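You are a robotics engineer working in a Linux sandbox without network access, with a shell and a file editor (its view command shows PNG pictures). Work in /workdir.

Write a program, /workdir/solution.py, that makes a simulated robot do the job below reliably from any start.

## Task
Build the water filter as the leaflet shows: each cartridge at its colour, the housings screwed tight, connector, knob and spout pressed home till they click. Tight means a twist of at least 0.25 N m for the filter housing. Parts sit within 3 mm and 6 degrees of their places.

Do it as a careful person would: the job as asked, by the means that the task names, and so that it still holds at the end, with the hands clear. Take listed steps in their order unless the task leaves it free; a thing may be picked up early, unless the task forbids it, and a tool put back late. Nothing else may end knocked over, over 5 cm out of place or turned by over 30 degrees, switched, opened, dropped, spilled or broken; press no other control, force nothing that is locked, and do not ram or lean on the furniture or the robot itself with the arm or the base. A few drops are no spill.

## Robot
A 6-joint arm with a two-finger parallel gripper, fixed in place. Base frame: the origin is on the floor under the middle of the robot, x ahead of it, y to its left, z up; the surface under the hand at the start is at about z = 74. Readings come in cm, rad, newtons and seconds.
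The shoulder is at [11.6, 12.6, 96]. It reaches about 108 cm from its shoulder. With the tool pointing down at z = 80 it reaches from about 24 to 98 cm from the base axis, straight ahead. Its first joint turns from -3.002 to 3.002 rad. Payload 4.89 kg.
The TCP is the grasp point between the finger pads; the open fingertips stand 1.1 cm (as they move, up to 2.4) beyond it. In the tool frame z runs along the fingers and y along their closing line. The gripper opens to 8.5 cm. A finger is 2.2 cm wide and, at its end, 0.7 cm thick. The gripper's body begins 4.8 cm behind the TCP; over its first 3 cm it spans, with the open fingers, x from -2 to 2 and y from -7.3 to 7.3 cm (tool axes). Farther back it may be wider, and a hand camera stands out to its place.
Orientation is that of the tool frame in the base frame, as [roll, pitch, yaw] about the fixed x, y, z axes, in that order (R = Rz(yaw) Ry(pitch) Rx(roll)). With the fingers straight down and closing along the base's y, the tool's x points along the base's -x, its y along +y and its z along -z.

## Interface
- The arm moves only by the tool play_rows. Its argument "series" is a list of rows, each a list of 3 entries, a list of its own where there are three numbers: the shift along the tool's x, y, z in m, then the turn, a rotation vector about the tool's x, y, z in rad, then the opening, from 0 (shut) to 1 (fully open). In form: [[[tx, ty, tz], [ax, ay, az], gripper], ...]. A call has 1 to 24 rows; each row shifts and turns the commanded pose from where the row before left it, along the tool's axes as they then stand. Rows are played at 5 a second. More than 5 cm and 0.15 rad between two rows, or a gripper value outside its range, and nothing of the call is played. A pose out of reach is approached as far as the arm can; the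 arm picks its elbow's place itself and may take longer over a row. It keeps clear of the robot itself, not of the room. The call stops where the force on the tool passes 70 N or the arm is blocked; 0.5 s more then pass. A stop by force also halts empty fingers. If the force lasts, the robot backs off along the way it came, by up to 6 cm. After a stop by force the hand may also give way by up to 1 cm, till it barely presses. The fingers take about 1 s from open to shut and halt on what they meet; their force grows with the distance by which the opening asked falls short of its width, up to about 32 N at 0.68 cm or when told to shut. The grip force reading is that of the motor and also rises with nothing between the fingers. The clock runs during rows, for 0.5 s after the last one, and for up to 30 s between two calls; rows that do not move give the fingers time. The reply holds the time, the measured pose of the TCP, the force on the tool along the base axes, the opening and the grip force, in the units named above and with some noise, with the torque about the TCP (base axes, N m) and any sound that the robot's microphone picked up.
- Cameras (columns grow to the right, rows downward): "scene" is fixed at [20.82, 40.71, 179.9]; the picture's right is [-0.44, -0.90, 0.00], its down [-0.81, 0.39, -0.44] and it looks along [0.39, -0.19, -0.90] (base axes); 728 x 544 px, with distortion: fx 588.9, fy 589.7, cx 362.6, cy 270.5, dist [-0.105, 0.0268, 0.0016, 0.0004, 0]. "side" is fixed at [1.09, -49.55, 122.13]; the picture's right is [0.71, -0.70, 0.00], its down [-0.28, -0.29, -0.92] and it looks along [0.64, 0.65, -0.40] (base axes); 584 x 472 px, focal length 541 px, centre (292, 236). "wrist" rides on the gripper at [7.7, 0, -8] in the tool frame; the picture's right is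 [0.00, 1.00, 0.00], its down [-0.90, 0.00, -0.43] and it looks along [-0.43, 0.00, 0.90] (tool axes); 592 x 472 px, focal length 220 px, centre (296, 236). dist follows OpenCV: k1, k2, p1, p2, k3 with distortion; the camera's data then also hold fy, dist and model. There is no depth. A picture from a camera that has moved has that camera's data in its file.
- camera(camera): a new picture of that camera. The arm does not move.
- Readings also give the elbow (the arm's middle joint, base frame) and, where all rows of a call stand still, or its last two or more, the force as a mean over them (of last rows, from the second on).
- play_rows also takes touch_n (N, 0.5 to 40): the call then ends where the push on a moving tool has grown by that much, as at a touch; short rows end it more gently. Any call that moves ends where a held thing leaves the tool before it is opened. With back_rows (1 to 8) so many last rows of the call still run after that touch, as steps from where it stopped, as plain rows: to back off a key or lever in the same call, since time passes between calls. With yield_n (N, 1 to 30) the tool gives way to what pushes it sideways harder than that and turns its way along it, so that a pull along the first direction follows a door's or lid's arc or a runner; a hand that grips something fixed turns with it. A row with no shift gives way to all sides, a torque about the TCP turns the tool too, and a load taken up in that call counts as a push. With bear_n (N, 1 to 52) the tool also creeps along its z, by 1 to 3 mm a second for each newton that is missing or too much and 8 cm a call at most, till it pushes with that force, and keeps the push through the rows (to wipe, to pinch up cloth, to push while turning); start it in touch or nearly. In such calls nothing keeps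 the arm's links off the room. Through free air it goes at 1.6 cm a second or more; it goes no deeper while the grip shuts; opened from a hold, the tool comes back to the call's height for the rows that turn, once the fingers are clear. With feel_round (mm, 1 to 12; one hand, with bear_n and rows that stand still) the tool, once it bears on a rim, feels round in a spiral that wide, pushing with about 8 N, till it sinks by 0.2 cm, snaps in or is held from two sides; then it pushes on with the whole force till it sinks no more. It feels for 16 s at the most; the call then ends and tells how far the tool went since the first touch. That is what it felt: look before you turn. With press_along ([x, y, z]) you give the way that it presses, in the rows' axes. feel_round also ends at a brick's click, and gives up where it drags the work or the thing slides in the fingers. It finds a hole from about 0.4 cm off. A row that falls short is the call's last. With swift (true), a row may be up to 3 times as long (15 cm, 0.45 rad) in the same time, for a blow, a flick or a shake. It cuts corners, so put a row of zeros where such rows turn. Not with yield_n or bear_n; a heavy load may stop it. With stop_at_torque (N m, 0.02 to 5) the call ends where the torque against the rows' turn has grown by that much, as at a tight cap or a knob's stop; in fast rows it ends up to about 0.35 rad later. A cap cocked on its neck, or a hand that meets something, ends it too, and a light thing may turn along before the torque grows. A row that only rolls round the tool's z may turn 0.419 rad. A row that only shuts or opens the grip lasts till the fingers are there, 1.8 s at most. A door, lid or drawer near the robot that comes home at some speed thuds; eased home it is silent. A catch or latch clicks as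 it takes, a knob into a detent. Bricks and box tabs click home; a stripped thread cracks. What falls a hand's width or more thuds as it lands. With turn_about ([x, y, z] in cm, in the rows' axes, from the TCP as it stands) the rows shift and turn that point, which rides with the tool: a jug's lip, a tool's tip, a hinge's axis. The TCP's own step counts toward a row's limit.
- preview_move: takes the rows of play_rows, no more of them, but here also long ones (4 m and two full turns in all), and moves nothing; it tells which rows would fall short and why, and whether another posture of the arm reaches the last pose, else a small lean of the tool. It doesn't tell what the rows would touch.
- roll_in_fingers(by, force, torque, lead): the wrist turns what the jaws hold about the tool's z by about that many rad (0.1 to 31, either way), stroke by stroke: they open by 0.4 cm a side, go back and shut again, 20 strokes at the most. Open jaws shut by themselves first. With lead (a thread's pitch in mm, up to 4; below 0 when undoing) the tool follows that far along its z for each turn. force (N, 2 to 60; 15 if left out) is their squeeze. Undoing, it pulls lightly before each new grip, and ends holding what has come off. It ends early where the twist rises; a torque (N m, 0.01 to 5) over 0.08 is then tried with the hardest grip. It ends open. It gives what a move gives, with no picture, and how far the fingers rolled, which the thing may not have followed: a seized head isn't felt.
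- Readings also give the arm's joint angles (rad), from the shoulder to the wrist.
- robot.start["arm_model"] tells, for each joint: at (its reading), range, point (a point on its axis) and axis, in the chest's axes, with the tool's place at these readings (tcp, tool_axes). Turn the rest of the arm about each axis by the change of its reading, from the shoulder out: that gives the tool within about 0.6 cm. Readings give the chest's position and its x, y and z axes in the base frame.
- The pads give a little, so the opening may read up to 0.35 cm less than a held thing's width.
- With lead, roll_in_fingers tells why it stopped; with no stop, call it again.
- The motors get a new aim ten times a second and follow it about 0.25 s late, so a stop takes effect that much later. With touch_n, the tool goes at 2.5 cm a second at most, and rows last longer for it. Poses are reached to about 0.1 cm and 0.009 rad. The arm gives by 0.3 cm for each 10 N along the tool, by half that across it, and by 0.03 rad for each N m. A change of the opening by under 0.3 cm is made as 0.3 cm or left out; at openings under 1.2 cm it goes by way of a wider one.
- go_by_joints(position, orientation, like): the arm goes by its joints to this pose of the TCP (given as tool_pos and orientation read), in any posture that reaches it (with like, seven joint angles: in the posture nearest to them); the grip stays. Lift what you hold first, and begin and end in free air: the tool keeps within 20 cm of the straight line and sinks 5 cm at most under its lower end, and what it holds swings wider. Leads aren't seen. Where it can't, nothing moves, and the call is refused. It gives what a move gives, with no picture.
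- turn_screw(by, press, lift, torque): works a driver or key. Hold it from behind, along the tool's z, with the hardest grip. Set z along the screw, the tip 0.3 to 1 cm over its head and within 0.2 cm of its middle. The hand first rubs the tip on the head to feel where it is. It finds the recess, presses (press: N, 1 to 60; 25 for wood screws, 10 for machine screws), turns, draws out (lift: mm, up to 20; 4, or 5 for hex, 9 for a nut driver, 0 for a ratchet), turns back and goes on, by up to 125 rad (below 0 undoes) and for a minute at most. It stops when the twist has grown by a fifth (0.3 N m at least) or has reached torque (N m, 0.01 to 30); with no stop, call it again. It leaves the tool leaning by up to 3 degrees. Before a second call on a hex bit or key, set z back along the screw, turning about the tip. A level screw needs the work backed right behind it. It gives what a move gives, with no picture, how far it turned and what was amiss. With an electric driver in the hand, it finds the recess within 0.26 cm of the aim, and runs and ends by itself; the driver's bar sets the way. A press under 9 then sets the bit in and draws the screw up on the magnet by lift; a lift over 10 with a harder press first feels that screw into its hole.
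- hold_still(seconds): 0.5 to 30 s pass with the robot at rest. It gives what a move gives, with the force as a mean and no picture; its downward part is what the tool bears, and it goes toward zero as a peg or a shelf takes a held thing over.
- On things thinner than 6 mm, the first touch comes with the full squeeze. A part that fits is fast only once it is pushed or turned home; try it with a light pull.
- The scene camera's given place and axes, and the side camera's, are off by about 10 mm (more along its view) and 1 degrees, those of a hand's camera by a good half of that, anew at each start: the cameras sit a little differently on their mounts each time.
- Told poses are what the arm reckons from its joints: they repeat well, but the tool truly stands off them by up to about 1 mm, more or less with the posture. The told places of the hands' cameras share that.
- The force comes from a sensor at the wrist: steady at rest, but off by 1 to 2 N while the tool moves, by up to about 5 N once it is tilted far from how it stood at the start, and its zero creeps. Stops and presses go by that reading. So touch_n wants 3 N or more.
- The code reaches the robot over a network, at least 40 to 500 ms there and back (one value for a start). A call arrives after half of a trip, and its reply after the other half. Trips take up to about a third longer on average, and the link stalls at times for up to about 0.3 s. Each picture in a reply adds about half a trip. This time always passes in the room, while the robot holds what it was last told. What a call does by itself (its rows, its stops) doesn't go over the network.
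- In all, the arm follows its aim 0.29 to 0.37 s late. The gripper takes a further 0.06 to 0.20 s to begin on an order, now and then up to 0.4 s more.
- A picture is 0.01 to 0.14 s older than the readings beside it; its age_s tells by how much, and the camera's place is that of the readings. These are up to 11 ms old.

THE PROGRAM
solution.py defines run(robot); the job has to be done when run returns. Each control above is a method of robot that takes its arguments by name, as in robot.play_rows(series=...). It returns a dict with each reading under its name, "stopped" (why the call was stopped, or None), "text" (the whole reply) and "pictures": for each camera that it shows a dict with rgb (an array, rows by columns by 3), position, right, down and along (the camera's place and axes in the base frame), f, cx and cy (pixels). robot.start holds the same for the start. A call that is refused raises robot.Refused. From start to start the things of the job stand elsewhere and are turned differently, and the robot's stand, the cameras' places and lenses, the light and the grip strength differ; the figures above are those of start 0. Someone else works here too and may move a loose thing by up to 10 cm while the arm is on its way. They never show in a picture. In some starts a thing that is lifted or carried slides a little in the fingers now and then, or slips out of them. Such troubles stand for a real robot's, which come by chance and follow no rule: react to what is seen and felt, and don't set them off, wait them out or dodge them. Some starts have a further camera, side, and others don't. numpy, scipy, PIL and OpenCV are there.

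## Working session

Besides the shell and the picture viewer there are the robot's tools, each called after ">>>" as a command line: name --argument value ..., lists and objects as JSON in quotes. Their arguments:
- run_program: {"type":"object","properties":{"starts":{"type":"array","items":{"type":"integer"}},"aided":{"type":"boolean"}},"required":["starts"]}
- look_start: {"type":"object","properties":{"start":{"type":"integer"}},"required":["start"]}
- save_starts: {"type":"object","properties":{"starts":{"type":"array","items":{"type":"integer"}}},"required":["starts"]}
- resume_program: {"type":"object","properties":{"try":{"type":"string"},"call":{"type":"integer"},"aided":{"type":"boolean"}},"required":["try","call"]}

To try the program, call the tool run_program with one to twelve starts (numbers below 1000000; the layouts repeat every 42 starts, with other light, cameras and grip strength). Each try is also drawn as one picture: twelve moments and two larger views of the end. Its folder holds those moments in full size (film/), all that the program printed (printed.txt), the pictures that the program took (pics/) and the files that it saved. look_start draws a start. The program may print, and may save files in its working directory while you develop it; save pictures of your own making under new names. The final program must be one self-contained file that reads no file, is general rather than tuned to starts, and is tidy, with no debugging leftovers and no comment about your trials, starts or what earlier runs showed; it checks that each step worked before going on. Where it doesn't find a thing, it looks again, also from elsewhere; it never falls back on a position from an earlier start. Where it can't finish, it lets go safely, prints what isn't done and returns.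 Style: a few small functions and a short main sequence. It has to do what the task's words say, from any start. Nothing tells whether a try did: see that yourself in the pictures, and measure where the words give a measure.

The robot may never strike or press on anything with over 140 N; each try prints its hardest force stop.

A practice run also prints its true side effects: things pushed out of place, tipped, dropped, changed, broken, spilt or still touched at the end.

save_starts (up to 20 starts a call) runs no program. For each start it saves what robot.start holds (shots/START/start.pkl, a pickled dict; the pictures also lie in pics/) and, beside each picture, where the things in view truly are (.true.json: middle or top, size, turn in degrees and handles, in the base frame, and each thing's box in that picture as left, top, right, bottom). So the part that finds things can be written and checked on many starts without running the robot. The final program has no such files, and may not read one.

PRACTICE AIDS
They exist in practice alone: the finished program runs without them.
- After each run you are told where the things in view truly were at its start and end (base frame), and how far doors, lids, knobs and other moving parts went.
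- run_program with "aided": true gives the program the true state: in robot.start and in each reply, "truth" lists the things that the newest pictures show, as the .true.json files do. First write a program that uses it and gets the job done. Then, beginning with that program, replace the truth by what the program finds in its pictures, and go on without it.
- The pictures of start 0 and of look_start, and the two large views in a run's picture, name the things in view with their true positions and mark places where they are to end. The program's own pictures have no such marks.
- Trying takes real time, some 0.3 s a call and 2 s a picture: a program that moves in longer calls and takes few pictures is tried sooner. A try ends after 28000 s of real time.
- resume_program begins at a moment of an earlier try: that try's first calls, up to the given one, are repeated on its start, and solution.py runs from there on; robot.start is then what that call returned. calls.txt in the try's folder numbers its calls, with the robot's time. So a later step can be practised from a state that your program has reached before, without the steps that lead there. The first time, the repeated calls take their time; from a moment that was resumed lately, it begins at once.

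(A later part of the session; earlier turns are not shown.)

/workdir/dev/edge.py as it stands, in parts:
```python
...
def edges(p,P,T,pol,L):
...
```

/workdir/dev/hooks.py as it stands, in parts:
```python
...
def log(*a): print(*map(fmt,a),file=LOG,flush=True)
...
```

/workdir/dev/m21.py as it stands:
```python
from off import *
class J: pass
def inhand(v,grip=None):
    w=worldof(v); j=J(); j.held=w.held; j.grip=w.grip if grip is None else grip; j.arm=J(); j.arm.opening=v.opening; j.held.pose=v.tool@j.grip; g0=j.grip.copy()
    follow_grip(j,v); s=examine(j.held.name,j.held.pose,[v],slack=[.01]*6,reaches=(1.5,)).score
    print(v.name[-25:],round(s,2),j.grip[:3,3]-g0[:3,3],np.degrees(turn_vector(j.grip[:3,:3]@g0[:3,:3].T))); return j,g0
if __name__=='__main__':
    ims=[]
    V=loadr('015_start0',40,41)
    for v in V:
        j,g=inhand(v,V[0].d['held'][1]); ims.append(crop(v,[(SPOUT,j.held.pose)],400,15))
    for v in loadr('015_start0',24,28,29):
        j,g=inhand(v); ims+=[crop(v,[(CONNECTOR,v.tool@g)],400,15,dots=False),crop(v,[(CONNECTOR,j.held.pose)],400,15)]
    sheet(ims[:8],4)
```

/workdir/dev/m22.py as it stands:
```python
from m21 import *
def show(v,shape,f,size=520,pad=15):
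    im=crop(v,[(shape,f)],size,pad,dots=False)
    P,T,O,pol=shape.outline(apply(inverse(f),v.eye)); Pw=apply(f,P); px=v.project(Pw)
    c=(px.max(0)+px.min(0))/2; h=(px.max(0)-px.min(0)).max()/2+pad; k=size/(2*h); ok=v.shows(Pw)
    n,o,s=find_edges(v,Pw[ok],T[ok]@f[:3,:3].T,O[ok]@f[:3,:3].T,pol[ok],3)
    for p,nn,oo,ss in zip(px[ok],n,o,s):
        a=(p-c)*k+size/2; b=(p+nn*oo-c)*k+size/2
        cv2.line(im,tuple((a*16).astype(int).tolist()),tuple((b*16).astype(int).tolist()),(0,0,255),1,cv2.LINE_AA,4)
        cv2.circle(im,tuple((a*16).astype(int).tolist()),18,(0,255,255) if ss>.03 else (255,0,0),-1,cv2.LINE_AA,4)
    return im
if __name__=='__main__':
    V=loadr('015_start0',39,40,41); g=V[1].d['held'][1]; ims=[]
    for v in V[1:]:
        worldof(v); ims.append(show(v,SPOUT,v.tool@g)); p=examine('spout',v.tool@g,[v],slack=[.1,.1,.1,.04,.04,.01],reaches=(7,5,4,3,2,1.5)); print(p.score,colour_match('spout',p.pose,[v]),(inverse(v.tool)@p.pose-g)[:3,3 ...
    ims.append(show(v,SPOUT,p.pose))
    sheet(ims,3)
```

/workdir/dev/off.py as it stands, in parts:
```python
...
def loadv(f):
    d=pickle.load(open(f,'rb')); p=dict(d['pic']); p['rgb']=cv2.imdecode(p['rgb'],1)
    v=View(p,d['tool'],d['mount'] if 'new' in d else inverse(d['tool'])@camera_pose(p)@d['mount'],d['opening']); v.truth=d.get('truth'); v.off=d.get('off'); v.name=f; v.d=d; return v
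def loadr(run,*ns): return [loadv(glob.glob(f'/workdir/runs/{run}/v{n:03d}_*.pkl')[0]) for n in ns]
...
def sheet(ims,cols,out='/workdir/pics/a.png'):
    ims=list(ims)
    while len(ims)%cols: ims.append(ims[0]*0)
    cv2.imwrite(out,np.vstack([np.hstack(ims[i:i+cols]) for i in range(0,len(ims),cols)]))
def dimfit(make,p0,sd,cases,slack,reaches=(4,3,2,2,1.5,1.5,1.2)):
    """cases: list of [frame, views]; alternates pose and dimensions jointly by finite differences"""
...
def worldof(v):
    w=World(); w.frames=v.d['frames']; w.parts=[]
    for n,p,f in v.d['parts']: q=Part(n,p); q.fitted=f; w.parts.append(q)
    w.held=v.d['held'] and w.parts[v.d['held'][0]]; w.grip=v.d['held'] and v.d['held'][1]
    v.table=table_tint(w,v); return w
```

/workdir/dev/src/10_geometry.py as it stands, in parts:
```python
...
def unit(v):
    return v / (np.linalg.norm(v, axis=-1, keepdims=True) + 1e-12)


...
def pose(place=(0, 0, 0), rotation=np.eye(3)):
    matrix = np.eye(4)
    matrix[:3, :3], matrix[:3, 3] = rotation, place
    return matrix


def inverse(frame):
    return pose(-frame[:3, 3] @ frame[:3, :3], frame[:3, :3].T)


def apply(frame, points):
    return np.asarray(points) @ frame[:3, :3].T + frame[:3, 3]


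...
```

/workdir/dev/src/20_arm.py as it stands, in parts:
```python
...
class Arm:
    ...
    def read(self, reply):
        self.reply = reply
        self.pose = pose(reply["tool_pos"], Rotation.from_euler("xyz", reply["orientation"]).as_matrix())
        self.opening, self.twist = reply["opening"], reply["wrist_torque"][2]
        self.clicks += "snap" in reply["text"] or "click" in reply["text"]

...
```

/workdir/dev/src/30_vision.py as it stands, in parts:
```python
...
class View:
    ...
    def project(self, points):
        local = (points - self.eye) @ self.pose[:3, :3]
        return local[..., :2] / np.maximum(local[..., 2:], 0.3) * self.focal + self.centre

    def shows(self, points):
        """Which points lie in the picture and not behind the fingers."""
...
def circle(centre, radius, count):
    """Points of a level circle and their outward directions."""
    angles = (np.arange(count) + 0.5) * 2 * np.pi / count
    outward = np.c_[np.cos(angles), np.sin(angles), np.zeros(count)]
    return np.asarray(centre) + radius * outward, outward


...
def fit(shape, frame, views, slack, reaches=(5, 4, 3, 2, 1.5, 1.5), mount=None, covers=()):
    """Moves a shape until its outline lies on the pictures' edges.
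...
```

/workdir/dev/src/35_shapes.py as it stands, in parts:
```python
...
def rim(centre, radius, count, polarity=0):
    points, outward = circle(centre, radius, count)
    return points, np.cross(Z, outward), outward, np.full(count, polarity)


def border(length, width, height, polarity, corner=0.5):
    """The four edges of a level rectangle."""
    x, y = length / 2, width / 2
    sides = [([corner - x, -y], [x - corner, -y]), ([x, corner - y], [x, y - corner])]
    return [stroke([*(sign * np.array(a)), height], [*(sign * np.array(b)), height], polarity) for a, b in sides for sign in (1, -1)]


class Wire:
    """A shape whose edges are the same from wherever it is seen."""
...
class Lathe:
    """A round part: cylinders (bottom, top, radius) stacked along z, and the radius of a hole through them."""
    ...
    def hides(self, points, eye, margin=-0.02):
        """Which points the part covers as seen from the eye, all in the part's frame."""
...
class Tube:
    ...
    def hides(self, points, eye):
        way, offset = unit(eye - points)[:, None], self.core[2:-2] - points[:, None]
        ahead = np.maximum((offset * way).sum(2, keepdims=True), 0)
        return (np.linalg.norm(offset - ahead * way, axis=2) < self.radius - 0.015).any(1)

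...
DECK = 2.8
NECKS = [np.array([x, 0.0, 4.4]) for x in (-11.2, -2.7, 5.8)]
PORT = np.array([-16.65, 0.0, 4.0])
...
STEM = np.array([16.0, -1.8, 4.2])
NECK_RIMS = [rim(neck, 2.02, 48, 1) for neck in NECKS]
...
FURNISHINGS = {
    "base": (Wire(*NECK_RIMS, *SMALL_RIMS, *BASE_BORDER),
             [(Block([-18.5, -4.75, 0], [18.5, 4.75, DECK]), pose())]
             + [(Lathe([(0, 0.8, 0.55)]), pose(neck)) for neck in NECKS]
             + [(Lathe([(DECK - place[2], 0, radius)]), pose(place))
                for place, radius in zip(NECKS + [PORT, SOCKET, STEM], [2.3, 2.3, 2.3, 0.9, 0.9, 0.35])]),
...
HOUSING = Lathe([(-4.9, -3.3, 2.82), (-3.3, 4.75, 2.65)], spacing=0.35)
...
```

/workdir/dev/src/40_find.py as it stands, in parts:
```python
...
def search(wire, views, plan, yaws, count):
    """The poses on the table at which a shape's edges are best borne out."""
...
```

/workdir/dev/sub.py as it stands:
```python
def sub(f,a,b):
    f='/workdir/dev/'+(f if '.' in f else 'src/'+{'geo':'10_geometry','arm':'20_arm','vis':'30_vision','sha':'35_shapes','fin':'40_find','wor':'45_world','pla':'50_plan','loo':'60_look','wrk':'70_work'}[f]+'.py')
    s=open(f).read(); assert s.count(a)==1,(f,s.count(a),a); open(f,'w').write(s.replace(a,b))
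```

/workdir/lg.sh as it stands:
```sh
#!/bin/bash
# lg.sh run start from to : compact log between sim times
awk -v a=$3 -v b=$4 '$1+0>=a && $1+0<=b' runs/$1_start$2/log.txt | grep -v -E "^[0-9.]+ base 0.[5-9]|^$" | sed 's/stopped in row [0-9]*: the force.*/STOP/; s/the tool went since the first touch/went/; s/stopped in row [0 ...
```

View /workdir/pics/a.png

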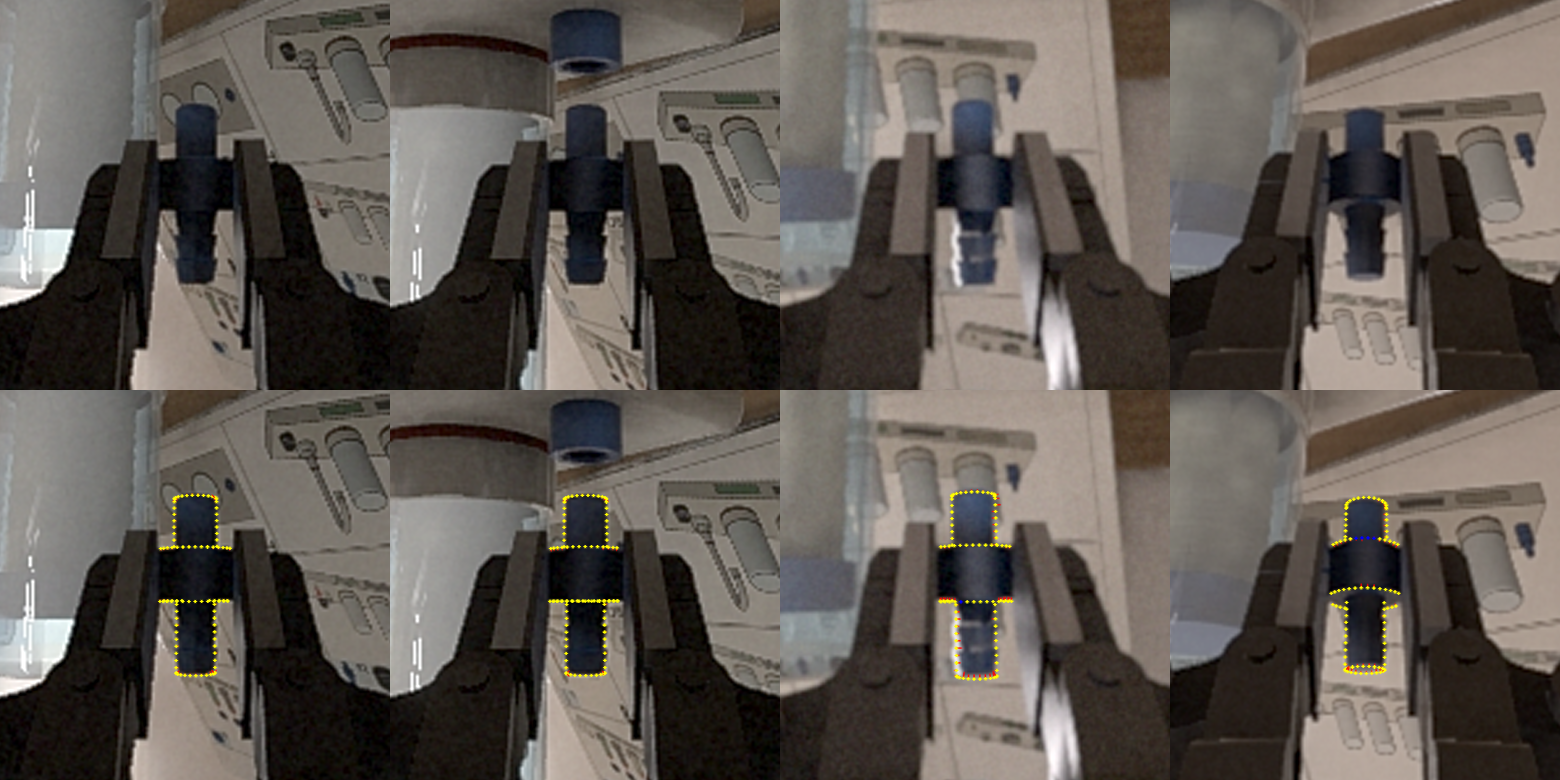

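```bash
cd /workdir; python3 - <<'E'
import re,glob,collections
R=collections.defaultdict(list)
for s in range(12):
    L=open(f'runs/016_start{s}/log.txt').read().split('\n'); name=None; buf=[]
    for l in L:
        m=re.search(r'inspect ([a-z ]+) True',l)
        if m: name=m[1].split()[-1]
        if ' insert ' in l and 'SLID' not in l: buf.append(l)
        if 'nserted' in l or 'NOT INS' in l:
            sp=[b for b in buf if 'feel_' in b]; w=re.search(r'touch: (\[.*?\])',sp[0]) if sp else None
            R[name].append(f"{s}:{'ok' if 'NOT' not in l else 'NO'}"+(w[1].replace(' ','') if w else '')+('' if name in('knob','connector','spout') or abs(float(l.split('short')[1].split()[0]))<.2 else ' s'+l.split('short')[1].split()[0])); buf=[]
for k,v in R.items():
    if k!='spout': print(k,len(v),' '.join(x for x in v if '[' in x or 'NO' in x or ' s' in x))
E
./lg.sh 016 5 636 722 170; ./lg.sh 016 5 815 831
```

```text
cartridge 33 1:ok[-0.1,0.09,0.01] 5:ok[-0.48,-0.1,0.03] s0.20 6:ok[-0.05,0.01,-2.09] 7:ok[-0.17,0.13,-0.03] 8:ok[-0.07,0.23,-0.01] 9:ok[-0.12,-0.11,0.02]
cap 33 2:ok s0.20 3:ok s0.22 6:ok[-0.2,-0.01,0.0]
housing 32 4:ok s0.33 5:NO s0.48 6:ok s0.35
knob 10 1:ok[0.06,-0.03,-1.33] 2:ok[-0.06,-0.05,-0.1] 3:ok[0.18,-0.09,-1.29] 4:ok[0.02,0.02,-0.13] 6:ok[0.05,-0.01,-0.17] 7:ok[-0.09,-0.06,-0.13] 8:ok[0.19,0.02,-1.18] 9:ok[0.02,-0.04,-0.17] 10:ok[0.21,-0.03,-0.45] 11:ok[-0.1,-0.05,-0.1]
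connector 25 1:ok[0.38,-0.13,-1.68] 2:ok[-0.05,0.02,-1.09] 3:ok[0.16,-0.04,-1.63] 4:NO[-0.28,0.01,-0.17] 4:NO[0.09,0.04,-0.05] 4:NO[0.24,0.43,-0.02] 4:ok[0.12,0.41,-1.28] 6:ok[0.27,-0.17,-1.7] 7:NO[0.07,-0.3,-0.06] 7:NO[0.01,0.03,-0.04] 7:ok[0.58,-0.23,-1.6] 8:NO[-0.43,-0.02,-0.97] 8:NO[-0.85,0.49,-0.48] 8:NO[-0.52,0.93,-0.04] 8:NO[0.27,-0.02,-0.02] 8:ok[0.43,-0.2,-1.57] 9:NO[-0.13,0.15,-0.74] 9:NO[-0.17,0.14,-1.09] 9:NO[0.24,-0.27,-0.25] 9:NO[0.01,-0.17,0.02] 9:ok[0.07,-0.09,-0.13] 10:NO[0.06,-0.29,-0.06] 10:NO[0.08,0.05,-0.04] 10:ok[0.62,-0.21,-1.62] 11:ok[0.08,-0.04,-1.11]
collar 13 3:ok[-0.05,0.25,-2.16] 4:NO[-0.09,-0.25,-0.78] s1.41 4:NO[0.02,-0.14,-0.43] s1.72 4:NO[-0.09,-0.13,-0.13] s1.73 4:NO[-0.06,-0.26,-0.64] s1.70 4:ok[0.08,0.13,-2.22] s-0.25 6:ok[0.14,0.24,-2.21] 7:ok[-0.06,0.11,-2.15] 8:ok[-0.02,0.13,-2.22] 9:ok[-0.07,0.05,-2.12]
640.00 picked w 5.33 f 35.70 [0.05 0.00 -0.01]
644.40 SLID line_up housing [-0.01 -0.09 0.67] tilt 0 / 0.17 w 5.33 down [-0.00 -0.00 1.00]
644.40 #84 inhand 0.68 0.69 [0.06 0.00 -0.03] deg 0.64 err[-0.04 -0.11 0.40] t1/0
646.60 #85 inhand 0.67 0.70 [0.02 -0.00 0.07] deg 0.49 err[0.05 -0.10 0.37] t1/1
    653.10 insert touch=4 at [-2.71 0.08 19.97] F [0.10 -0.70 -1.00] Tz 0.01 w 5.33
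    657.70 insert touch=4 at [-2.71 0.13 13.82] F [0.60 0.10 0.20] Tz 0.01 w 5.33 STOP
657.70 NOT INSERTED short 0.48 [0.01 -0.02]
    659.30 draw_out touch=10 at [-2.72 0.11 13.82] F [0.60 0.20 -3.20] Tz 0.00 w 5.33 STOP
663.10 SETBACK draw_out the housing is stuck
663.10 recover
672.20 search_near
683.40 #91 inspect housing False [-2.69 -0.01 9.48] moved [0.00 0.00 0.00] err[0.01 -0.04 0.37] t0/0
691.00 #93 inspect housing True [33.56 10.69 3.76] moved [0.03 0.03 -0.04] err[0.02 0.11 -0.06] t93/91
691.00 grasp 1 s cost 15.76 slant 50.00 lean 43.19 gap 1.50 seats False roll 0.19
706.90 picked w 5.33 f 35.50 [-0.02 0.00 0.01]
706.90 set_down
714.40 SLID set_down housing [0.01 -0.10 0.29] tilt 7 / 0.12 w 5.33 down [-0.77 -0.00 0.64]
714.40 #95 inhand 0.30 0.67 [-0.49 -0.00 -0.07] deg 0.09 err[-0.11 0.43 -0.26] t0/7
    718.70 set_down touch=3 at [-0.11 -20.50 9.13] F [1.00 0.30 -2.40] Tz 0.04 w 5.33 STOP
720.40 SLID let_go housing [0.24 0.01 0.75] tilt 0 / 0.12 w 6.20 down [-0.77 -0.00 0.64]
821.90 picked w 5.33 f 35.70 [0.02 0.00 0.01]
825.00 #107 inhand 0.67 0.71 [0.02 -0.00 -0.08] deg 0.42 err[-0.01 -0.06 -0.11] t0/0
    827.40 line_up at [-2.75 0.16 22.83] F [-0.70 0.10 18.80] Tz 0.05 w 5.27
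827.40 SETBACK line_up a move was cut short (the arm fell short)
827.40 recover
    830.20 recover at [-2.73 0.08 24.94] F [-1.10 0.10 -1.30] Tz 0.00 w 5.27
830.20 SETBACK recover a move was cut short (the arm fell short)
830.20 recover
```

```bash
cd /workdir; awk '/screw$/{c++} c==1' runs/016_start1/log.txt | head -24 | sed 's/stopped in row [0-9]*: the torque.*/TORQ/' | cut -c1-120; echo; for s in 1 2 3 4 6 7 8 9 10 11; do echo -n "$s: "; awk '/ screw bear/{for(i=1;i<=NF;i++) if($i=="Tz") t=$(i+1); if(t>m)m=t} /DONE housing/{printf "%s/%s ", t,m; m=0}' runs/016_start$s/log.txt; done; echo; grep -h "crack\|thud" runs/016_*/log.txt | cut -c1-150 | head
```

```text
559.00 screw
    570.20 screw bear_=6 stop_=0.2 at [-11.17 0.09 12.76] F [-1.10 -0.90 3.80] Tz 0.09 w 5.31
    583.50 screw bear_=6 stop_=0.2 at [-11.13 0.03 12.25] F [0.70 -5.20 5.00] Tz 0.04 w 5.28
    597.10 screw bear_=6 stop_=0.2 at [-11.13 0.01 12.05] F [-0.10 -8.80 5.30] Tz 0.06 w 5.31
    612.20 screw bear_=12 stop_=0.15 at [-11.24 -0.01 12.00] F [-1.80 -5.80 11.80] Tz 0.07 w 5.37
    617.90 screw bear_=12 stop_=0.15 at [-11.28 0.03 11.93] F [2.10 -6.30 10.60] Tz 0.03 w 5.37
    624.70 screw bear_=12 stop_=0.15 at [-11.26 0.10 11.90] F [1.80 -4.40 12.80] Tz 0.11 w 5.37
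    626.20 screw bear_=12 stop_=0.15 at [-11.26 0.11 11.90] F [0.10 -0.80 2.30] Tz -0.15 w 5.37 TORQ
    627.30 screw bear_=12 at [-11.26 0.11 11.90] F [-1.20 -2.10 10.00] Tz 0.31 w 5.37
    628.30 screw bear_=12 at [-11.26 0.11 11.90] F [-1.90 -2.00 11.00] Tz 0.38 w 5.37
    629.40 screw bear_=12 at [-11.26 0.12 11.89] F [-1.20 -1.60 10.90] Tz 0.48 w 5.37
633.20 base 0.96 [-0.03 0.01 -0.00] -0.19
633.20 DONE housing err[-0.09 -0.08 -0.12] t0/0 

639.00 #92 inspect housing True [37.45 9.74 3.76] moved [-0.06 -0.03 -0.07] err[-0.10 -0.08 -0.06] t91/91
639.00 grasp 2 s cost 15.08 slant -35.00 lean 56.88 gap 1.50 seats False roll -1.59
656.30 picked w 5.37 f 32.90 [-0.06 0.00 -0.06]
656.30 set_down
664.90 #94 inhand 0.71 0.72 [0.02 0.00 0.00] deg 1.19 err[-0.04 0.02 -0.02] t1/1
    668.70 set_down touch=3 at [7.81 -21.22 8.24] F [0.50 -1.30 0.90] Tz 0.13 w 5.37 stopped in row 6: the force 
678.00 #96 inspect housing True [8.12 -20.95 4.87] moved [0.05 -0.09 -0.21] err[-0.04 -0.03 -0.15] t0/0
678.00 grasp 1 s cost 1.92 slant -0.00 lean 0.01 gap 1.50 seats True roll 0.09
691.00 picked w 5.37 f 32.70 [0.00 0.00 -0.02]
694.10 #98 inhand 0.63 0.66 [0.02 0.01 -0.04] deg 0.39 err[-0.05 -0.05 -0.13] t1/0

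1: 0.48/0.48 0.66/0.66 0.52/0.52 2: 0.50/0.50 0.49/0.49 0.66/0.66 3: 0.48/0.48 0.48/0.48 0.47/0.47 4: 0.50/0.50 0.48/0.48 0.60/0.60 6: 0.59/0.59 0.54/0.54 0.61/0.61 7: 0.49/0.49 0.55/0.55 0.51/0.51 8: 0.51/0.51 0.48/0.48 0.57/0.57 9: 0.55/0.55 0.59/0.59 0.49/0.49 10: 0.51/0.51 0.57/0.57 0.49/0.49 11: 0.47/0.47 0.57/0.57 0.60/0.60 
    1042.30 line_up at [23.94 -8.09 17.88] F [-0.20 -0.80 1.10] Tz 0.01 w 2.16 heard: thud stopped in row 13: the held thing left the tool; the comman
    965.20 line_up at [3.81 -15.07 21.05] F [-1.20 -1.40 -1.00] Tz 0.14 w 0.72 heard: thud stopped in row 14: the held thing left the tool; the comman
    989.80 set_down at [8.27 -20.99 15.84] F [0.00 -0.40 -0.80] Tz 0.00 w 0.71 heard: thud stopped in row 16: the held thing left the tool; the comman
```

```bash
cd /workdir; for s in 1 2 3 6 7 10 11; do echo "== $s"; awk '/inspect connector/{buf=""} {buf=buf"\n"$0} /DONE connector/{print buf; exit}' runs/016_start$s/log.txt | grep -E "grasp|inhand|insert|INSERT|base" | sed 's/stopped in row.*//; s/the tool went since the first touch/went/; s/Tz.* w 1...//; s/^ *[0-9.]* //' | head -9 | cut -c1-120 | awk '/^base/{printf " | %s",$0; next}{printf "\n%s",$0}'; echo; done;  ./lg.sh 016 4 1185 1225
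```

```text
== 1

grasp 3 s cost 8.35 slant -42.00 lean 49.37 gap 1.50 seats True roll 0.45
#124 inhand 0.67 0.78 [-0.17 0.00 0.26] deg 0.28 err[0.10 0.44 -0.07] t0/1 | base 0.34 [0.00 0.00 0.00] -0.00
refind_base | base 0.77 [0.02 0.45 -0.04] -0.05
#127 inhand 0.71 0.73 [-0.01 0.00 0.01] deg 0.12 err[0.03 0.48 -0.01] t0/1 | base 0.64 [0.06 -0.01 0.01] -0.02
insert touch=4 at [-17.22 -2.12 7.39] F [-0.80 -2.10 0.40]  
insert bear_=25 feel_=3 at [-17.10 -1.76 5.68] F [-1.00 -2.60 0.60]  went: [0.38, -0.13, -1.68] heard: snap 
== 2

grasp 3 s cost 8.53 slant -42.00 lean 49.26 gap 1.50 seats True roll -1.52
#134 inhand 0.64 0.71 [-0.02 -0.00 0.04] deg 0.48 err[0.03 0.09 0.13] t0/1 | base 0.66 [0.09 0.08 0.02] -0.16
#135 inhand 0.64 0.63 [-0.04 -0.00 0.04] deg 0.23 err[0.04 0.20 0.08] t0/1 | base 0.65 [0.02 -0.02 0.00] -0.03
insert touch=4 at [-17.12 -1.72 7.20] F [1.70 -2.10 1.40]  
insert bear_=25 feel_=3 at [-17.15 -1.71 6.03] F [3.50 -3.80 3.50]  went: [-0.05, 0.02, -1.09] heard: snap 
inserted short 0.09 [0.16 -0.02] | base 0.40 [-0.12 -0.21 -0.00] -0.93
== 3

grasp 3 s cost 9.79 slant -42.00 lean 45.44 gap 1.50 seats True roll 0.26
#113 inhand 0.26 0.40 [0.67 0.00 0.83] deg 0.52 err[0.03 0.05 -1.04] t1/4 | base 0.48 [0.11 0.08 0.03] -0.04
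#114 inhand 0.22 0.22 [0.00 0.00 0.00] deg 0.00 err[0.07 0.01 -1.04] t0/3 | base 0.55 [0.01 -0.01 -0.01] 0.02
insert touch=4 at [-17.23 -2.19 7.22] F [-0.50 -1.70 -0.70] 
insert touch=4 at [-17.18 -2.14 7.04] F [0.50 -2.20 -0.80]  
insert bear_=25 feel_=3 at [-17.12 -2.00 5.40] F [0.40 -1.30 0.30]  went: [0.16, -0.04, -1.63] heard: snap 
inserted short -1.09 [0.40 -0.06]
== 6

grasp 3 s cost 8.49 slant -42.00 lean 49.54 gap 1.50 seats True roll -0.24
#124 inhand 0.42 0.67 [-0.33 0.00 0.39] deg 0.23 err[0.11 0.44 0.07] t0/2 | base 0.37 [0.00 0.00 0.00] -0.00
refind_base | base 0.62 [0.08 0.46 0.06] 0.07
#127 inhand 0.70 0.71 [-0.01 0.00 0.01] deg 0.12 err[0.11 0.47 0.07] t0/2 | base 0.29 [0.00 0.00 0.00] -0.00
refind_base | base 0.66 [-0.03 0.00 -0.00] 0.12
== 7

grasp 3 s cost 8.76 slant -42.00 lean 50.10 gap 1.50 seats True roll -1.48
#131 inhand 0.60 0.69 [-0.22 -0.01 0.37] deg 0.50 err[0.12 0.41 -0.03] t1/2 | base 0.63 [0.05 0.05 0.01] -0.04
#132 inhand 0.67 0.67 [0.00 -0.01 -0.00] deg 0.48 err[0.15 0.40 -0.06] t1/2 | base 0.55 [0.00 -0.02 -0.01] 0.01
insert touch=4 at [-17.20 -2.11 7.31] F [-3.00 -0.20 -0.10]  
insert bear_=25 feel_=3 at [-16.91 -2.01 7.23] F [-1.20 1.20 6.30]  went: [0.07, -0.3, -0.06]
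NOT INSERTED short 1.06 [0.07 -0.32]
#133 inhand 0.71 0.74 [-0.06 -0.00 -0.05] deg 0.17 err[0.07 0.44 -0.03] t0/1
== 10

grasp 3 s cost 8.46 slant -42.00 lean 48.81 gap 1.50 seats True roll -0.56
#114 inhand 0.56 0.72 [-0.26 -0.00 0.30] deg 0.44 err[0.04 0.36 0.07] t1/1 | base 0.46 [0.01 -0.02 0.01] -0.09
#115 inhand 0.69 0.67 [-0.00 -0.00 0.00] deg 0.01 err[0.04 0.32 0.08] t0/1 | base 0.44 [-0.02 0.06 0.01] -0.02
insert touch=4 at [-17.25 -2.22 7.27] F [1.20 0.60 1.00]  
insert bear_=25 feel_=3 at [-16.97 -2.15 7.21] F [2.00 0.70 8.30]  went: [0.06, -0.29, -0.06]
NOT INSERTED short 1.05 [0.07 -0.33]
#116 inhand 0.75 0.78 [-0.04 -0.01 -0.03] deg 0.06 err[0.10 0.38 0.06] t0/1
== 11

grasp 3 s cost 8.98 slant -42.00 lean 49.04 gap 1.50 seats True roll -2.22
#106 inhand 0.54 0.56 [-0.08 -0.00 0.01] deg 0.11 err[0.01 0.04 0.07] t0/1 | base 0.68 [0.07 0.05 0.02] -0.10
#107 inhand 0.36 0.43 [-0.02 0.00 0.02] deg 0.20 err[0.01 0.07 0.15] t0/1 | base 0.65 [0.03 -0.02 0.00] -0.05
insert touch=4 at [-17.19 -1.87 7.23] F [-1.00 -0.60 -1.10]  
insert bear_=25 feel_=3 at [-17.15 -1.85 6.10] F [-0.10 -0.60 0.70]  went: [0.08, -0.04, -1.11] heard: snap 
inserted short 0.03 [0.10 0.01] | base 0.42 [-0.12 -0.26 -0.00] -0.98
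1187.80 DONE connector err[-0.54 0.00 -0.01] t0/0 
1196.40 #153 inspect collar True [44.68 -15.26 0.62] moved [-0.02 0.04 0.03] err[0.00 0.04 -0.00] t0/0
1196.40 grasp 2 s cost 4.21 slant -10.00 lean 10.00 gap 1.50 seats True roll 2.00
1212.80 picked w 3.40 f 31.50 [0.01 0.00 -0.04]
1222.50 #155 inhand 0.57 0.55 [0.01 0.00 -0.01] deg 0.56 err[0.03 0.06 0.03] t1/0
1224.20 #156 inhand 0.52 0.59 [0.02 0.00 -0.02] deg 0.25 err[0.07 -0.01 0.02] t0/0
```

```bash
cd /workdir; for s in 1 4 6 8; do echo "== $s"; grep -E "^[0-9.]+ (base|DONE|refind)" runs/016_start$s/log.txt | awk '/DONE housing/{f=1} f' | awk '/DONE/{print " ->",$3; next} /refind/{printf " R"; next} {printf " %s%s %s %s",$3,$4,$5,$7}' | cut -c1-260| head -8; done; cd dev; cat > m27.py <<'E'
from m22 import *
ims=[]
for r,n in (('016_start1',116),('016_start1',124),('016_start1',127),('016_start1',125),('016_start4',155),('016_start1',138)):
    v=loadr(r,n)[0]; w=worldof(v); B=w.frames['base']; print(v.name)
    im=(255*(v.rgb/255.)**.7).astype('u1')[:,:,::-1].copy()
    P=apply(B,FURNISHINGS['base'][0].edges[0]); px=v.project(P)
    for p in px[v.shows(P)]: cv2.circle(im,tuple(np.round(p*16).astype(int).tolist()),10,(0,0,255),-1,cv2.LINE_AA,4)
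    ims.append(im[:400,40:560])
sheet(ims,3)
E
timeout 100 python3 m27.py
```

```text
== 1
 -> housing
 0.93[-0.02 -0.05 0.14 0.87[0.06 -0.00 0.08 0.97[-0.07 0.00 -0.15 -> housing
 0.91[0.04 0.00 0.14 0.87[-0.01 -0.07 0.07 0.92[-0.03 0.03 -0.19 -> housing
 0.69[0.01 -0.05 0.05 0.54[-0.00 -0.04 -0.04 0.71[0.01 -0.28 -0.11 -> knob
 0.34[0.00 0.00 -0.00 R 0.77[0.02 0.45 -0.05 0.64[0.06 -0.01 -0.02 0.31[0.00 0.00 -0.00 -> connector
 0.85[-0.01 0.04 -0.02 0.90[-0.06 -0.00 0.02 -> collar
 0.79[-0.01 -0.10 0.01 0.77[-0.02 -0.04 0.04 0.80[0.03 0.03 0.11 0.76[-0.05 -0.01 -0.07 0.75[0.05 -0.02 -0.14 -> spout
== 4
 -> housing
 0.93[-0.01 -0.06 0.14 0.93[-0.01 0.01 0.12 0.94[0.05 0.11 -0.11 -> housing
 0.85[-0.05 -0.10 0.11 0.84[-0.00 -0.01 0.02 0.97[-0.01 0.10 -0.13 -> housing
 0.74[0.02 -0.09 0.06 0.56[-0.01 -0.03 -0.02 0.85[0.01 -0.27 -0.09 -> knob
 R 0.86[0.02 0.41 0.06 0.42[0.01 -0.00 -0.04 0.36[0.00 0.00 -0.00 R 0.84[-0.02 -0.03 0.02 0.54[0.02 0.00 -0.05 0.49[0.00 0.01 0.00 0.52[-0.00 -0.01 0.01 0.48[0.01 0.01 -0.03 0.88[0.01 0.00 -0.01 0.82[0.03 -0.01 0.01 0.63[-0.52 0.02 0.17 -> connector
 0.54[0.10 0.02 -0.04 0.79[0.06 -0.01 0.02 0.66[-0.02 0.02 -0.05 0.83[-0.01 -0.03 -0.02 0.75[0.02 0.02 -0.06 0.91[-0.03 0.01 -0.03 0.76[0.02 -0.03 -0.05 0.89[-0.01 0.02 0.07 0.62[0.04 0.00 -0.04 0.93[-0.03 -0.00 -0.03 -> collar
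 0.57[0.02 0.13 0.10 0.64[0.01 0.04 0.03 0.63[0.05 -0.07 -0.05 -> spout
== 6
 -> housing
 0.63[0.05 -0.00 0.06 0.66[-0.06 -0.02 0.14 0.74[-0.03 -0.05 -0.25 -> housing
 0.76[0.04 -0.01 0.01 0.69[-0.02 0.00 0.09 0.66[0.00 -0.03 0.01 -> housing
 0.64[-0.04 0.01 -0.06 0.46[0.01 0.02 0.10 0.59[-0.01 -0.31 -0.41 -> knob
 0.37[0.00 0.00 -0.00 R 0.62[0.08 0.46 0.07 0.29[0.00 0.00 -0.00 R 0.66[-0.03 0.00 0.12 0.32[0.00 0.00 -0.00 -> connector
 0.81[0.11 -0.03 0.00 1.00[0.11 -0.03 -0.02 -> collar
 0.69[-0.07 -0.08 -0.00 0.62[-0.08 -0.03 -0.05 0.63[-0.05 -0.03 0.04 0.63[-0.03 -0.05 0.01 0.64[0.00 0.03 -0.03 0.65[0.01 0.02 -0.02 0.68[-0.01 0.01 0.03 -> spout
== 8
 -> housing
 0.70[0.01 -0.05 0.15 0.71[0.01 -0.03 0.07 0.83[-0.05 0.04 -0.13 -> housing
 0.80[0.07 -0.08 0.11 0.69[0.04 -0.01 0.13 0.89[-0.07 0.07 -0.28 -> housing
 0.70[0.02 -0.10 -0.01 0.48[0.00 -0.03 -0.02 0.79[0.03 -0.26 -0.09 -> knob
 0.32[0.00 0.00 0.00 R 0.68[0.01 0.43 0.09 0.39[0.00 0.00 0.00 R 0.67[-0.02 -0.00 -0.04 0.49[0.00 -0.06 0.11 0.40[0.00 0.00 0.00 R 0.68[-0.03 0.06 -0.14 0.42[0.01 -0.05 0.10 0.45[0.04 -0.07 0.11 0.35[0.00 0.00 0.00 R 0.70[-0.02 0.11 -0.15 0.47[-0.06 -0.04 0.08
 0.06[0.00 0.00 0.00 R 0.72[0.07 0.34 0.67 0.94[0.08 0.01 0.08 -> collar
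 0.71[-0.00 -0.11 0.01 0.67[-0.04 -0.05 -0.06 0.68[-0.02 0.03 -0.05 0.72[0.01 -0.01 0.00 0.61[0.02 -0.02 0.03 0.65[-0.01 -0.07 0.02 0.64[-0.01 0.07 0.00 0.63[-0.00 0.01 -0.03 0.68[-0.01 0.03 -0.01 0.59[0.03 -0.06 -0.01 0.63[-0.00 -0.00 0.01 0.64[-0.02 0.01 -0.
/workdir/runs/016_start1/v116_fit_part.pkl
/workdir/runs/016_start1/v124_line_up.pkl
/workdir/runs/016_start1/v127_line_up.pkl
/workdir/runs/016_start1/v125_refind_base.pkl
/workdir/runs/016_start4/v155_line_up.pkl
/workdir/runs/016_start1/v138_line_up.pkl
```

View /workdir/pics/a.png

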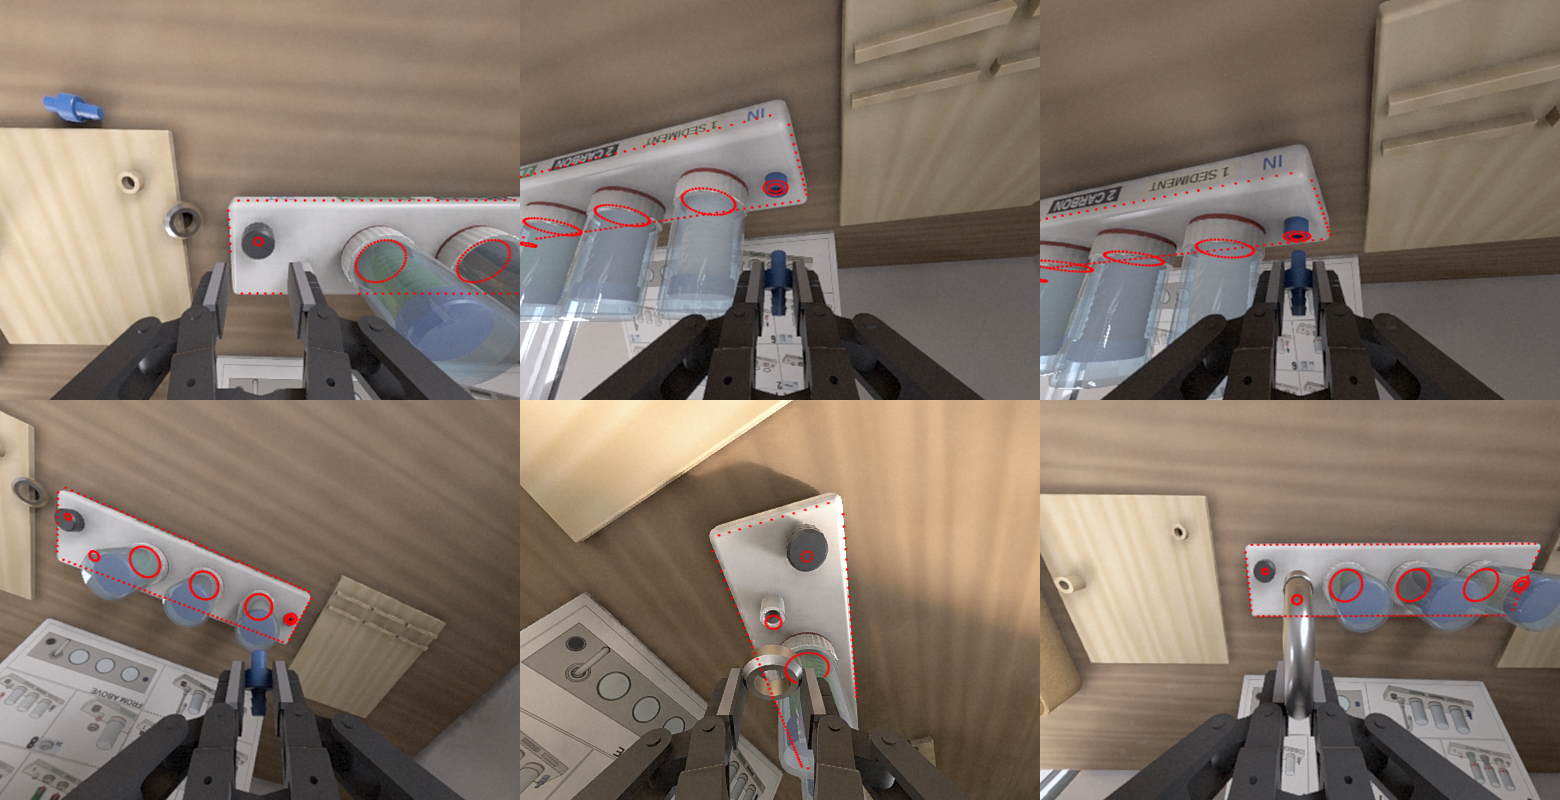

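```bash
cd /workdir/dev; cat > m28.py <<'E'
from m22 import *
class Slab:
    def __init__(self, length, width, height, round_, low, bosses):
        self.points,self.tangents,self.outward,self.polarity=map(np.concatenate,zip(*border(length-2*round_,width-2*round_,height-round_,-1,0.3)))
        self.round,self.low,self.bosses=round_,low,bosses
    def outline(self, eye):
        beside=((eye-self.points)*self.outward).sum(1)>self.round
        core=np.where(beside[:,None],self.points*[1,1,0]+self.low*Z,self.points)
        across=unit(np.cross(self.tangents,eye-core)); across*=np.sign((across*self.outward).sum(1))[:,None]
        edges=[(core+self.round*across,self.tangents,across,self.polarity)]+NECK_RIMS
        for shape,place in self.bosses:
            p,*rest=shape.outline(eye-place); edges.append((p+place,*rest))
        edges=list(map(np.concatenate,zip(*edges)))
        hid=np.any([s.hides(apply(f,edges[0]),apply(f,eye)) for s,f in COV[0]]+[np.zeros(len(edges[0]),bool)],axis=0)
        return tuple(c[~hid] for c in edges)
COV=[[]]
def mk(p):
    L,W,H,r,low,px,ph,pr,pi,sx,sy,sh,sr,si=p
    return Slab(L,W,H,r,low,[(Lathe([(2.8-ph,0,pr)],pi),np.array([px,0,ph])),(Lathe([(2.8-sh,0,sr)],si),np.array([sx,sy,sh]))])
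if __name__=='__main__':
  import random
  for part in (0,1):
    cases=[]
    for s in (1,2,3,7,11,6) if part else (0,1,2,3,4,5,6,7,8,9,10,11):
        F=sorted(glob.glob(f'/workdir/runs/016_start{s}/v*.pkl'))
        if part==0: V=[loadv(f) for f in F[1:4]+F[13:20]]
        else:
            V=[]
            for f in F[-60:]:
                v=loadv(f); P=v.d['parts']
                if sum(n=='housing' and ft for n,_,ft in P)==3 and not any(n in('connector','collar') and ft for n,_,ft in P) and np.linalg.norm(v.eye-v.d['frames']['base'][:3,3])<45: V.append(v)
            for v in V: v.free=v.free.copy()
        B=V[-1].d['frames']['base']; cases.append([B,V]); 
    COV[0]=[(HOUSING,pose(-n-3.7*Z)) for n in NECKS] if part else []
    print(sum(len(c[1]) for c in cases))
    dimfit(mk,[37.05,9.52,2.8,.4,.4,-16.65,4,.9,.5,12,1.6,5,.9,.6],[.1,.1,.2,.2,.2]+[.1]*9,cases,[.3,.3,.1,.003,.003,.02],(6,4,3,2,2,1.5,1.5))
E
timeout 550 python3 m28.py
```

```text
120
dims [ 37.092   9.535   2.781   0.407   0.836 -16.617   4.02    0.863   0.498  11.966   1.597   5.026   0.811   0.579] sd [0.017 0.012 0.04  0.068 0.031 0.005 0.008 0.003 0.004 0.015 0.01  0.016 0.007 0.009] match 0.61
95
dims [ 37.022   9.549   2.747   0.528   0.776 -16.612   3.904   0.87    0.47   11.976   1.59    4.93    0.962   0.565] sd [0.015 0.016 0.027 0.058 0.03  0.008 0.012 0.005 0.009 0.009 0.008 0.014 0.004 0.007] match 0.85
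```

```bash
cd /workdir/dev; python3 - <<'E'
from sub import sub
sub('sha','''# ---------------------------------------------------------------- the kit
''','''class Slab:
    """A box with rounded edges, with level rims over it and round fittings as (shape, place)."""

    def __init__(self, length, width, heights, rounding, rims, fittings):
        self.sides = Wire(*border(length - 2 * rounding, width - 2 * rounding, 0, -1, 0.3))
        self.heights, self.rounding, self.rims, self.fittings = heights, rounding, rims, fittings

    def outline(self, eye):
        points, tangents, outward, polarity = self.sides.edges
        beside = ((eye - points) * outward).sum(1) > self.rounding
        core = points + np.outer(np.where(beside, self.heights[0] + self.rounding, self.heights[1] - self.rounding), Z)
        across = unit(np.cross(tangents, eye - core))
        across *= np.sign((across * outward).sum(1))[:, None]
        return with_fittings([(core + self.rounding * across, tangents, across, polarity), *self.rims], self.fittings, eye)


# ---------------------------------------------------------------- the kit
''')
sub('sha','''        edges = [(self.skin[grazed], unit(np.cross(self.normals, rays)[grazed]), self.normals[grazed], np.zeros(grazed.sum()))]
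        for shape, place in self.fittings:
            points, *rest = shape.outline(eye - place)
            edges.append((points + place, *rest))
        edges = list(map(np.concatenate, zip(*edges)))
        hidden = np.any([self.hides(edges[0], eye)] + [shape.hides(edges[0] - place, eye - place) for shape, place in self.fittings], axis=0)
        return tuple(column[~hidden] for column in edges)
''','''        skin = self.skin[grazed], unit(np.cross(self.normals, rays)[grazed]), self.normals[grazed], np.zeros(grazed.sum())
        edges = with_fittings([skin], self.fittings, eye)
        return tuple(column[~self.hides(edges[0], eye)] for column in edges)
''')
sub('sha','''class Tube:
''','''def with_fittings(edges, fittings, eye):
    """Joins a body's edges and those of its round fittings, less what the fittings hide."""
    for shape, place in fittings:
        points, *rest = shape.outline(eye - place)
        edges = edges + [(points + place, *rest)]
    edges = list(map(np.concatenate, zip(*edges)))
    hidden = np.any([shape.hides(edges[0] - place, eye - place) for shape, place in fittings], axis=0)
    return tuple(column[~hidden] for column in edges)


class Tube:
''')
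sub('sha','''PORT = np.array([-16.65, 0.0, 4.0])
SOCKET = np.array([12.0, 1.6, 5.0])''','''PORT = np.array([-16.62, 0.0, 4.0])
SOCKET = np.array([11.98, 1.6, 5.0])''')
sub('sha','''BASE_BORDER = border(37.05, 9.52, 2.5, -1)
''','''BASE_BORDER = border(37.05, 9.52, 2.5, -1)
BASE = Slab(37.05, 9.54, (0.3, DECK), 0.5, NECK_RIMS + [rim(STEM, 0.35, 10)],
            [(Lathe([(DECK - PORT[2], 0, 0.87)], 0.49, 0.2), PORT), (Lathe([(DECK - SOCKET[2], 0, 0.88)], 0.57, 0.2), SOCKET)])
''')
E
cat > m29.py <<'E'
from m22 import *
rng=np.random.default_rng(0)
def covers_of(w,B): return [(p.shape,p.pose) for p in w.parts if np.linalg.norm(p.place-B[:3,3])<25]
def errs(B0,B1): return np.array([(inverse(B0)@B1@np.r_[p,1])[:3]-p for p in (PORT,SOCKET)])
for s in map(int,sys.argv[1:]):
    F=sorted(glob.glob(f'/workdir/runs/016_start{s}/v*.pkl')); V=[]
    for f in F[90:200]:
        v=loadv(f); P=v.d['parts']
        if sum(n=='housing' and ft for n,_,ft in P)==3 and ('line_up' in f or 'fit_part' in f or 'refind' in f): V.append(v)
    V=V[:14]; w=worldof(V[0]); B=w.frames['base']
    B=fit(BASE,B,V,[.3,.3,.1,.002,.002,.02],(6,4,3,2,1.5),covers=[(p.shape,p.pose) for p in w.parts if p.fitted])[0]
    print('start',s)
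    for v in V:
        w=worldof(v); C=covers_of(w,B); out=[]
        for sh in (FURNISHINGS['base'][0],BASE):
            b,m,_=fit(sh,B,[v],(0.1,0.1,0.05,0.001,0.001,0.005),(4,3,2,1.5),covers=C); e=errs(B,b); out+=[f'{m:.2f}',e[:,:2].ravel().round(2)]
        bad=max(fit(BASE,B@pose(d),[v],(0.1,0.1,0.05,0.001,0.001,0.005),(4,3,2,1.5),covers=C)[1] for d in ([1.5,0,0],[0,1.5,0],[0,-1.5,0],[-1,-1,0]))
        print(v.name[-17:-4],w.held and w.held.name[:4],*out,f'{bad:.2f}')
E
(timeout 300 python3 m29.py 1 6 > /tmp/a.txt & timeout 300 python3 m29.py 11 > /tmp/b.txt; wait); cat /tmp/a.txt /tmp/b.txt
```

```text
start 1
/v114_line_up knob 0.78 [-0.03  0.05 -0.03  0.02] 0.91 [-0.08 -0.02 -0.08 -0.01] 0.44
/v115_line_up knob 0.81 [-0.03  0.09 -0.03  0.04] 0.92 [-0.02 -0.03 -0.02 -0.  ] 0.44
v116_fit_part None 0.83 [-0.03  0.08 -0.03  0.02] 0.77 [-0.02 -0.03 -0.03 -0.01] 0.39
/v124_line_up conn 0.65 [ 0.02 -0.06  0.01  0.01] 0.87 [-0.01  0.   -0.01  0.05] 0.40
5_refind_base conn 0.67 [-0.01 -0.13 -0.01 -0.09] 0.89 [-0.    0.01 -0.    0.  ] 0.37
6_refind_base conn 0.96 [-0.05 -0.02 -0.05 -0.01] 0.94 [-0.01 -0.02 -0.02 -0.01] 0.53
/v127_line_up conn 0.57 [ 0.01 -0.07  0.01 -0.04] 0.89 [-0.01 -0.   -0.01  0.03] 0.38
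v128_fit_part None 0.50 [ 0.05 -0.03  0.05 -0.03] 0.92 [0.01 0.01 0.01 0.03] 0.39
/v132_line_up coll 0.84 [0.01 0.02 0.01 0.  ] 0.75 [0.01 0.02 0.01 0.  ] 0.43
/v133_line_up coll 0.88 [-0.04 -0.02 -0.04  0.01] 0.78 [0.01 0.01 0.01 0.  ] 0.42
v134_fit_part None 0.87 [ 0.   -0.01  0.   -0.01] 0.67 [ 0.01 -0.01  0.01 -0.01] 0.49
/v138_line_up spou 0.99 [-0.03 -0.11 -0.03 -0.1 ] 1.00 [-0.01 -0.03 -0.01 -0.  ] 0.50
/v139_line_up spou 0.97 [-0.05 -0.14 -0.05 -0.11] 1.00 [-0.03 -0.03 -0.03 -0.  ] 0.44
/v140_line_up spou 0.96 [-0.01 -0.08 -0.01 -0.04] 0.95 [ 0.01 -0.03  0.01  0.  ] 0.52
start 6
/v114_line_up knob 0.60 [-0.   -0.09 -0.   -0.1 ] 0.67 [-0.01 -0.01 -0.01 -0.01] 0.47
/v115_line_up knob 0.48 [-0. -0. -0.  0.] 0.77 [-0.04 -0.01 -0.04 -0.01] 0.47
v116_fit_part None 0.60 [-0.01 -0.09 -0.01 -0.09] 0.73 [-0.   -0.01 -0.   -0.01] 0.48
/v124_line_up conn 0.36 [-0.01 -0.01 -0.01  0.  ] 0.77 [-0.01  0.01 -0.01  0.  ] 0.35
5_refind_base conn 0.68 [ 0.02 -0.13  0.02 -0.12] 0.83 [0.   0.05 0.   0.05] 0.38
6_refind_base conn 0.86 [0.02 0.03 0.02 0.02] 0.63 [0.02 0.04 0.02 0.02] 0.47
/v127_line_up conn 0.39 [ 0.   -0.01  0.   -0.  ] 0.83 [ 0.   -0.04  0.   -0.05] 0.34
8_refind_base conn 0.74 [-0.01 -0.13 -0.01 -0.14] 0.85 [0.   0.01 0.   0.  ] 0.43
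9_refind_base conn 0.87 [0.05 0.02 0.05 0.05] 0.73 [0.   0.02 0.   0.04] 0.47
v130_fit_part None 0.26 [ 0.01 -0.01  0.01 -0.01] 0.80 [-0.01 -0.02 -0.   -0.03] 0.30
/v144_line_up coll 0.73 [ 0.1  -0.02  0.1   0.03] 0.65 [ 0.11 -0.02  0.11  0.01] 0.41
/v145_line_up coll 0.77 [-0.   -0.03 -0.   -0.01] 0.71 [ 0.14 -0.05  0.14 -0.02] 0.43
v146_fit_part None 0.76 [ 0.11 -0.01  0.11  0.  ] 0.61 [ 0.13 -0.03  0.13  0.  ] 0.52
/v150_line_up spou 0.87 [ 0.05 -0.11  0.05 -0.11] 0.90 [-0.02 -0.01 -0.02  0.  ] 0.61
start 11
/v100_line_up knob 0.71 [-0.02 -0.02 -0.02  0.03] 0.77 [-0.06  0.05 -0.06  0.06] 0.48
/v101_line_up knob 0.43 [-0.04 -0.03 -0.04 -0.05] 0.81 [-0.07  0.05 -0.07  0.1 ] 0.50
v102_fit_part None 0.75 [-0.03 -0.02 -0.03 -0.  ] 0.83 [-0.05  0.03 -0.05  0.01] 0.47
/v106_line_up conn 0.57 [ 0.   -0.05 -0.   -0.  ] 0.95 [ 0.   -0.01  0.01 -0.02] 0.39
/v107_line_up conn 0.63 [ 0.02 -0.05  0.02 -0.03] 0.93 [ 0.01 -0.    0.01 -0.  ] 0.39
v108_fit_part None 0.58 [-0.09 -0.05 -0.09 -0.07] 0.99 [-0.   -0.04 -0.   -0.06] 0.40
/v112_line_up coll 0.94 [ 0.01 -0.02  0.01  0.01] 0.77 [0.   0.02 0.   0.03] 0.44
3_refind_base coll 0.92 [ 0.02 -0.13  0.02 -0.12] 0.86 [ 0.   -0.02  0.   -0.03] 0.57
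4_refind_base coll 1.00 [ 0.   -0.07  0.   -0.08] 0.95 [ 0.02 -0.05  0.02 -0.05] 0.47
/v115_line_up coll 1.00 [ 0.01 -0.06  0.01 -0.01] 0.77 [-0.01 -0.02 -0.01 -0.01] 0.43
v116_fit_part None 0.76 [ 0.01 -0.05  0.01 -0.05] 0.65 [-0.   -0.03 -0.   -0.01] 0.53
/v120_line_up spou 0.71 [-0.01  0.23 -0.01  0.22] 0.91 [-0.01  0.06 -0.01  0.02] 0.52
/v121_line_up spou 0.66 [-0.06  0.26 -0.06  0.26] 0.78 [-0.01  0.03 -0.01  0.02] 0.55
v122_fit_part None 0.78 [-0.09  0.22 -0.09  0.19] 0.74 [-0.09  0.02 -0.09 -0.03] 0.56
```

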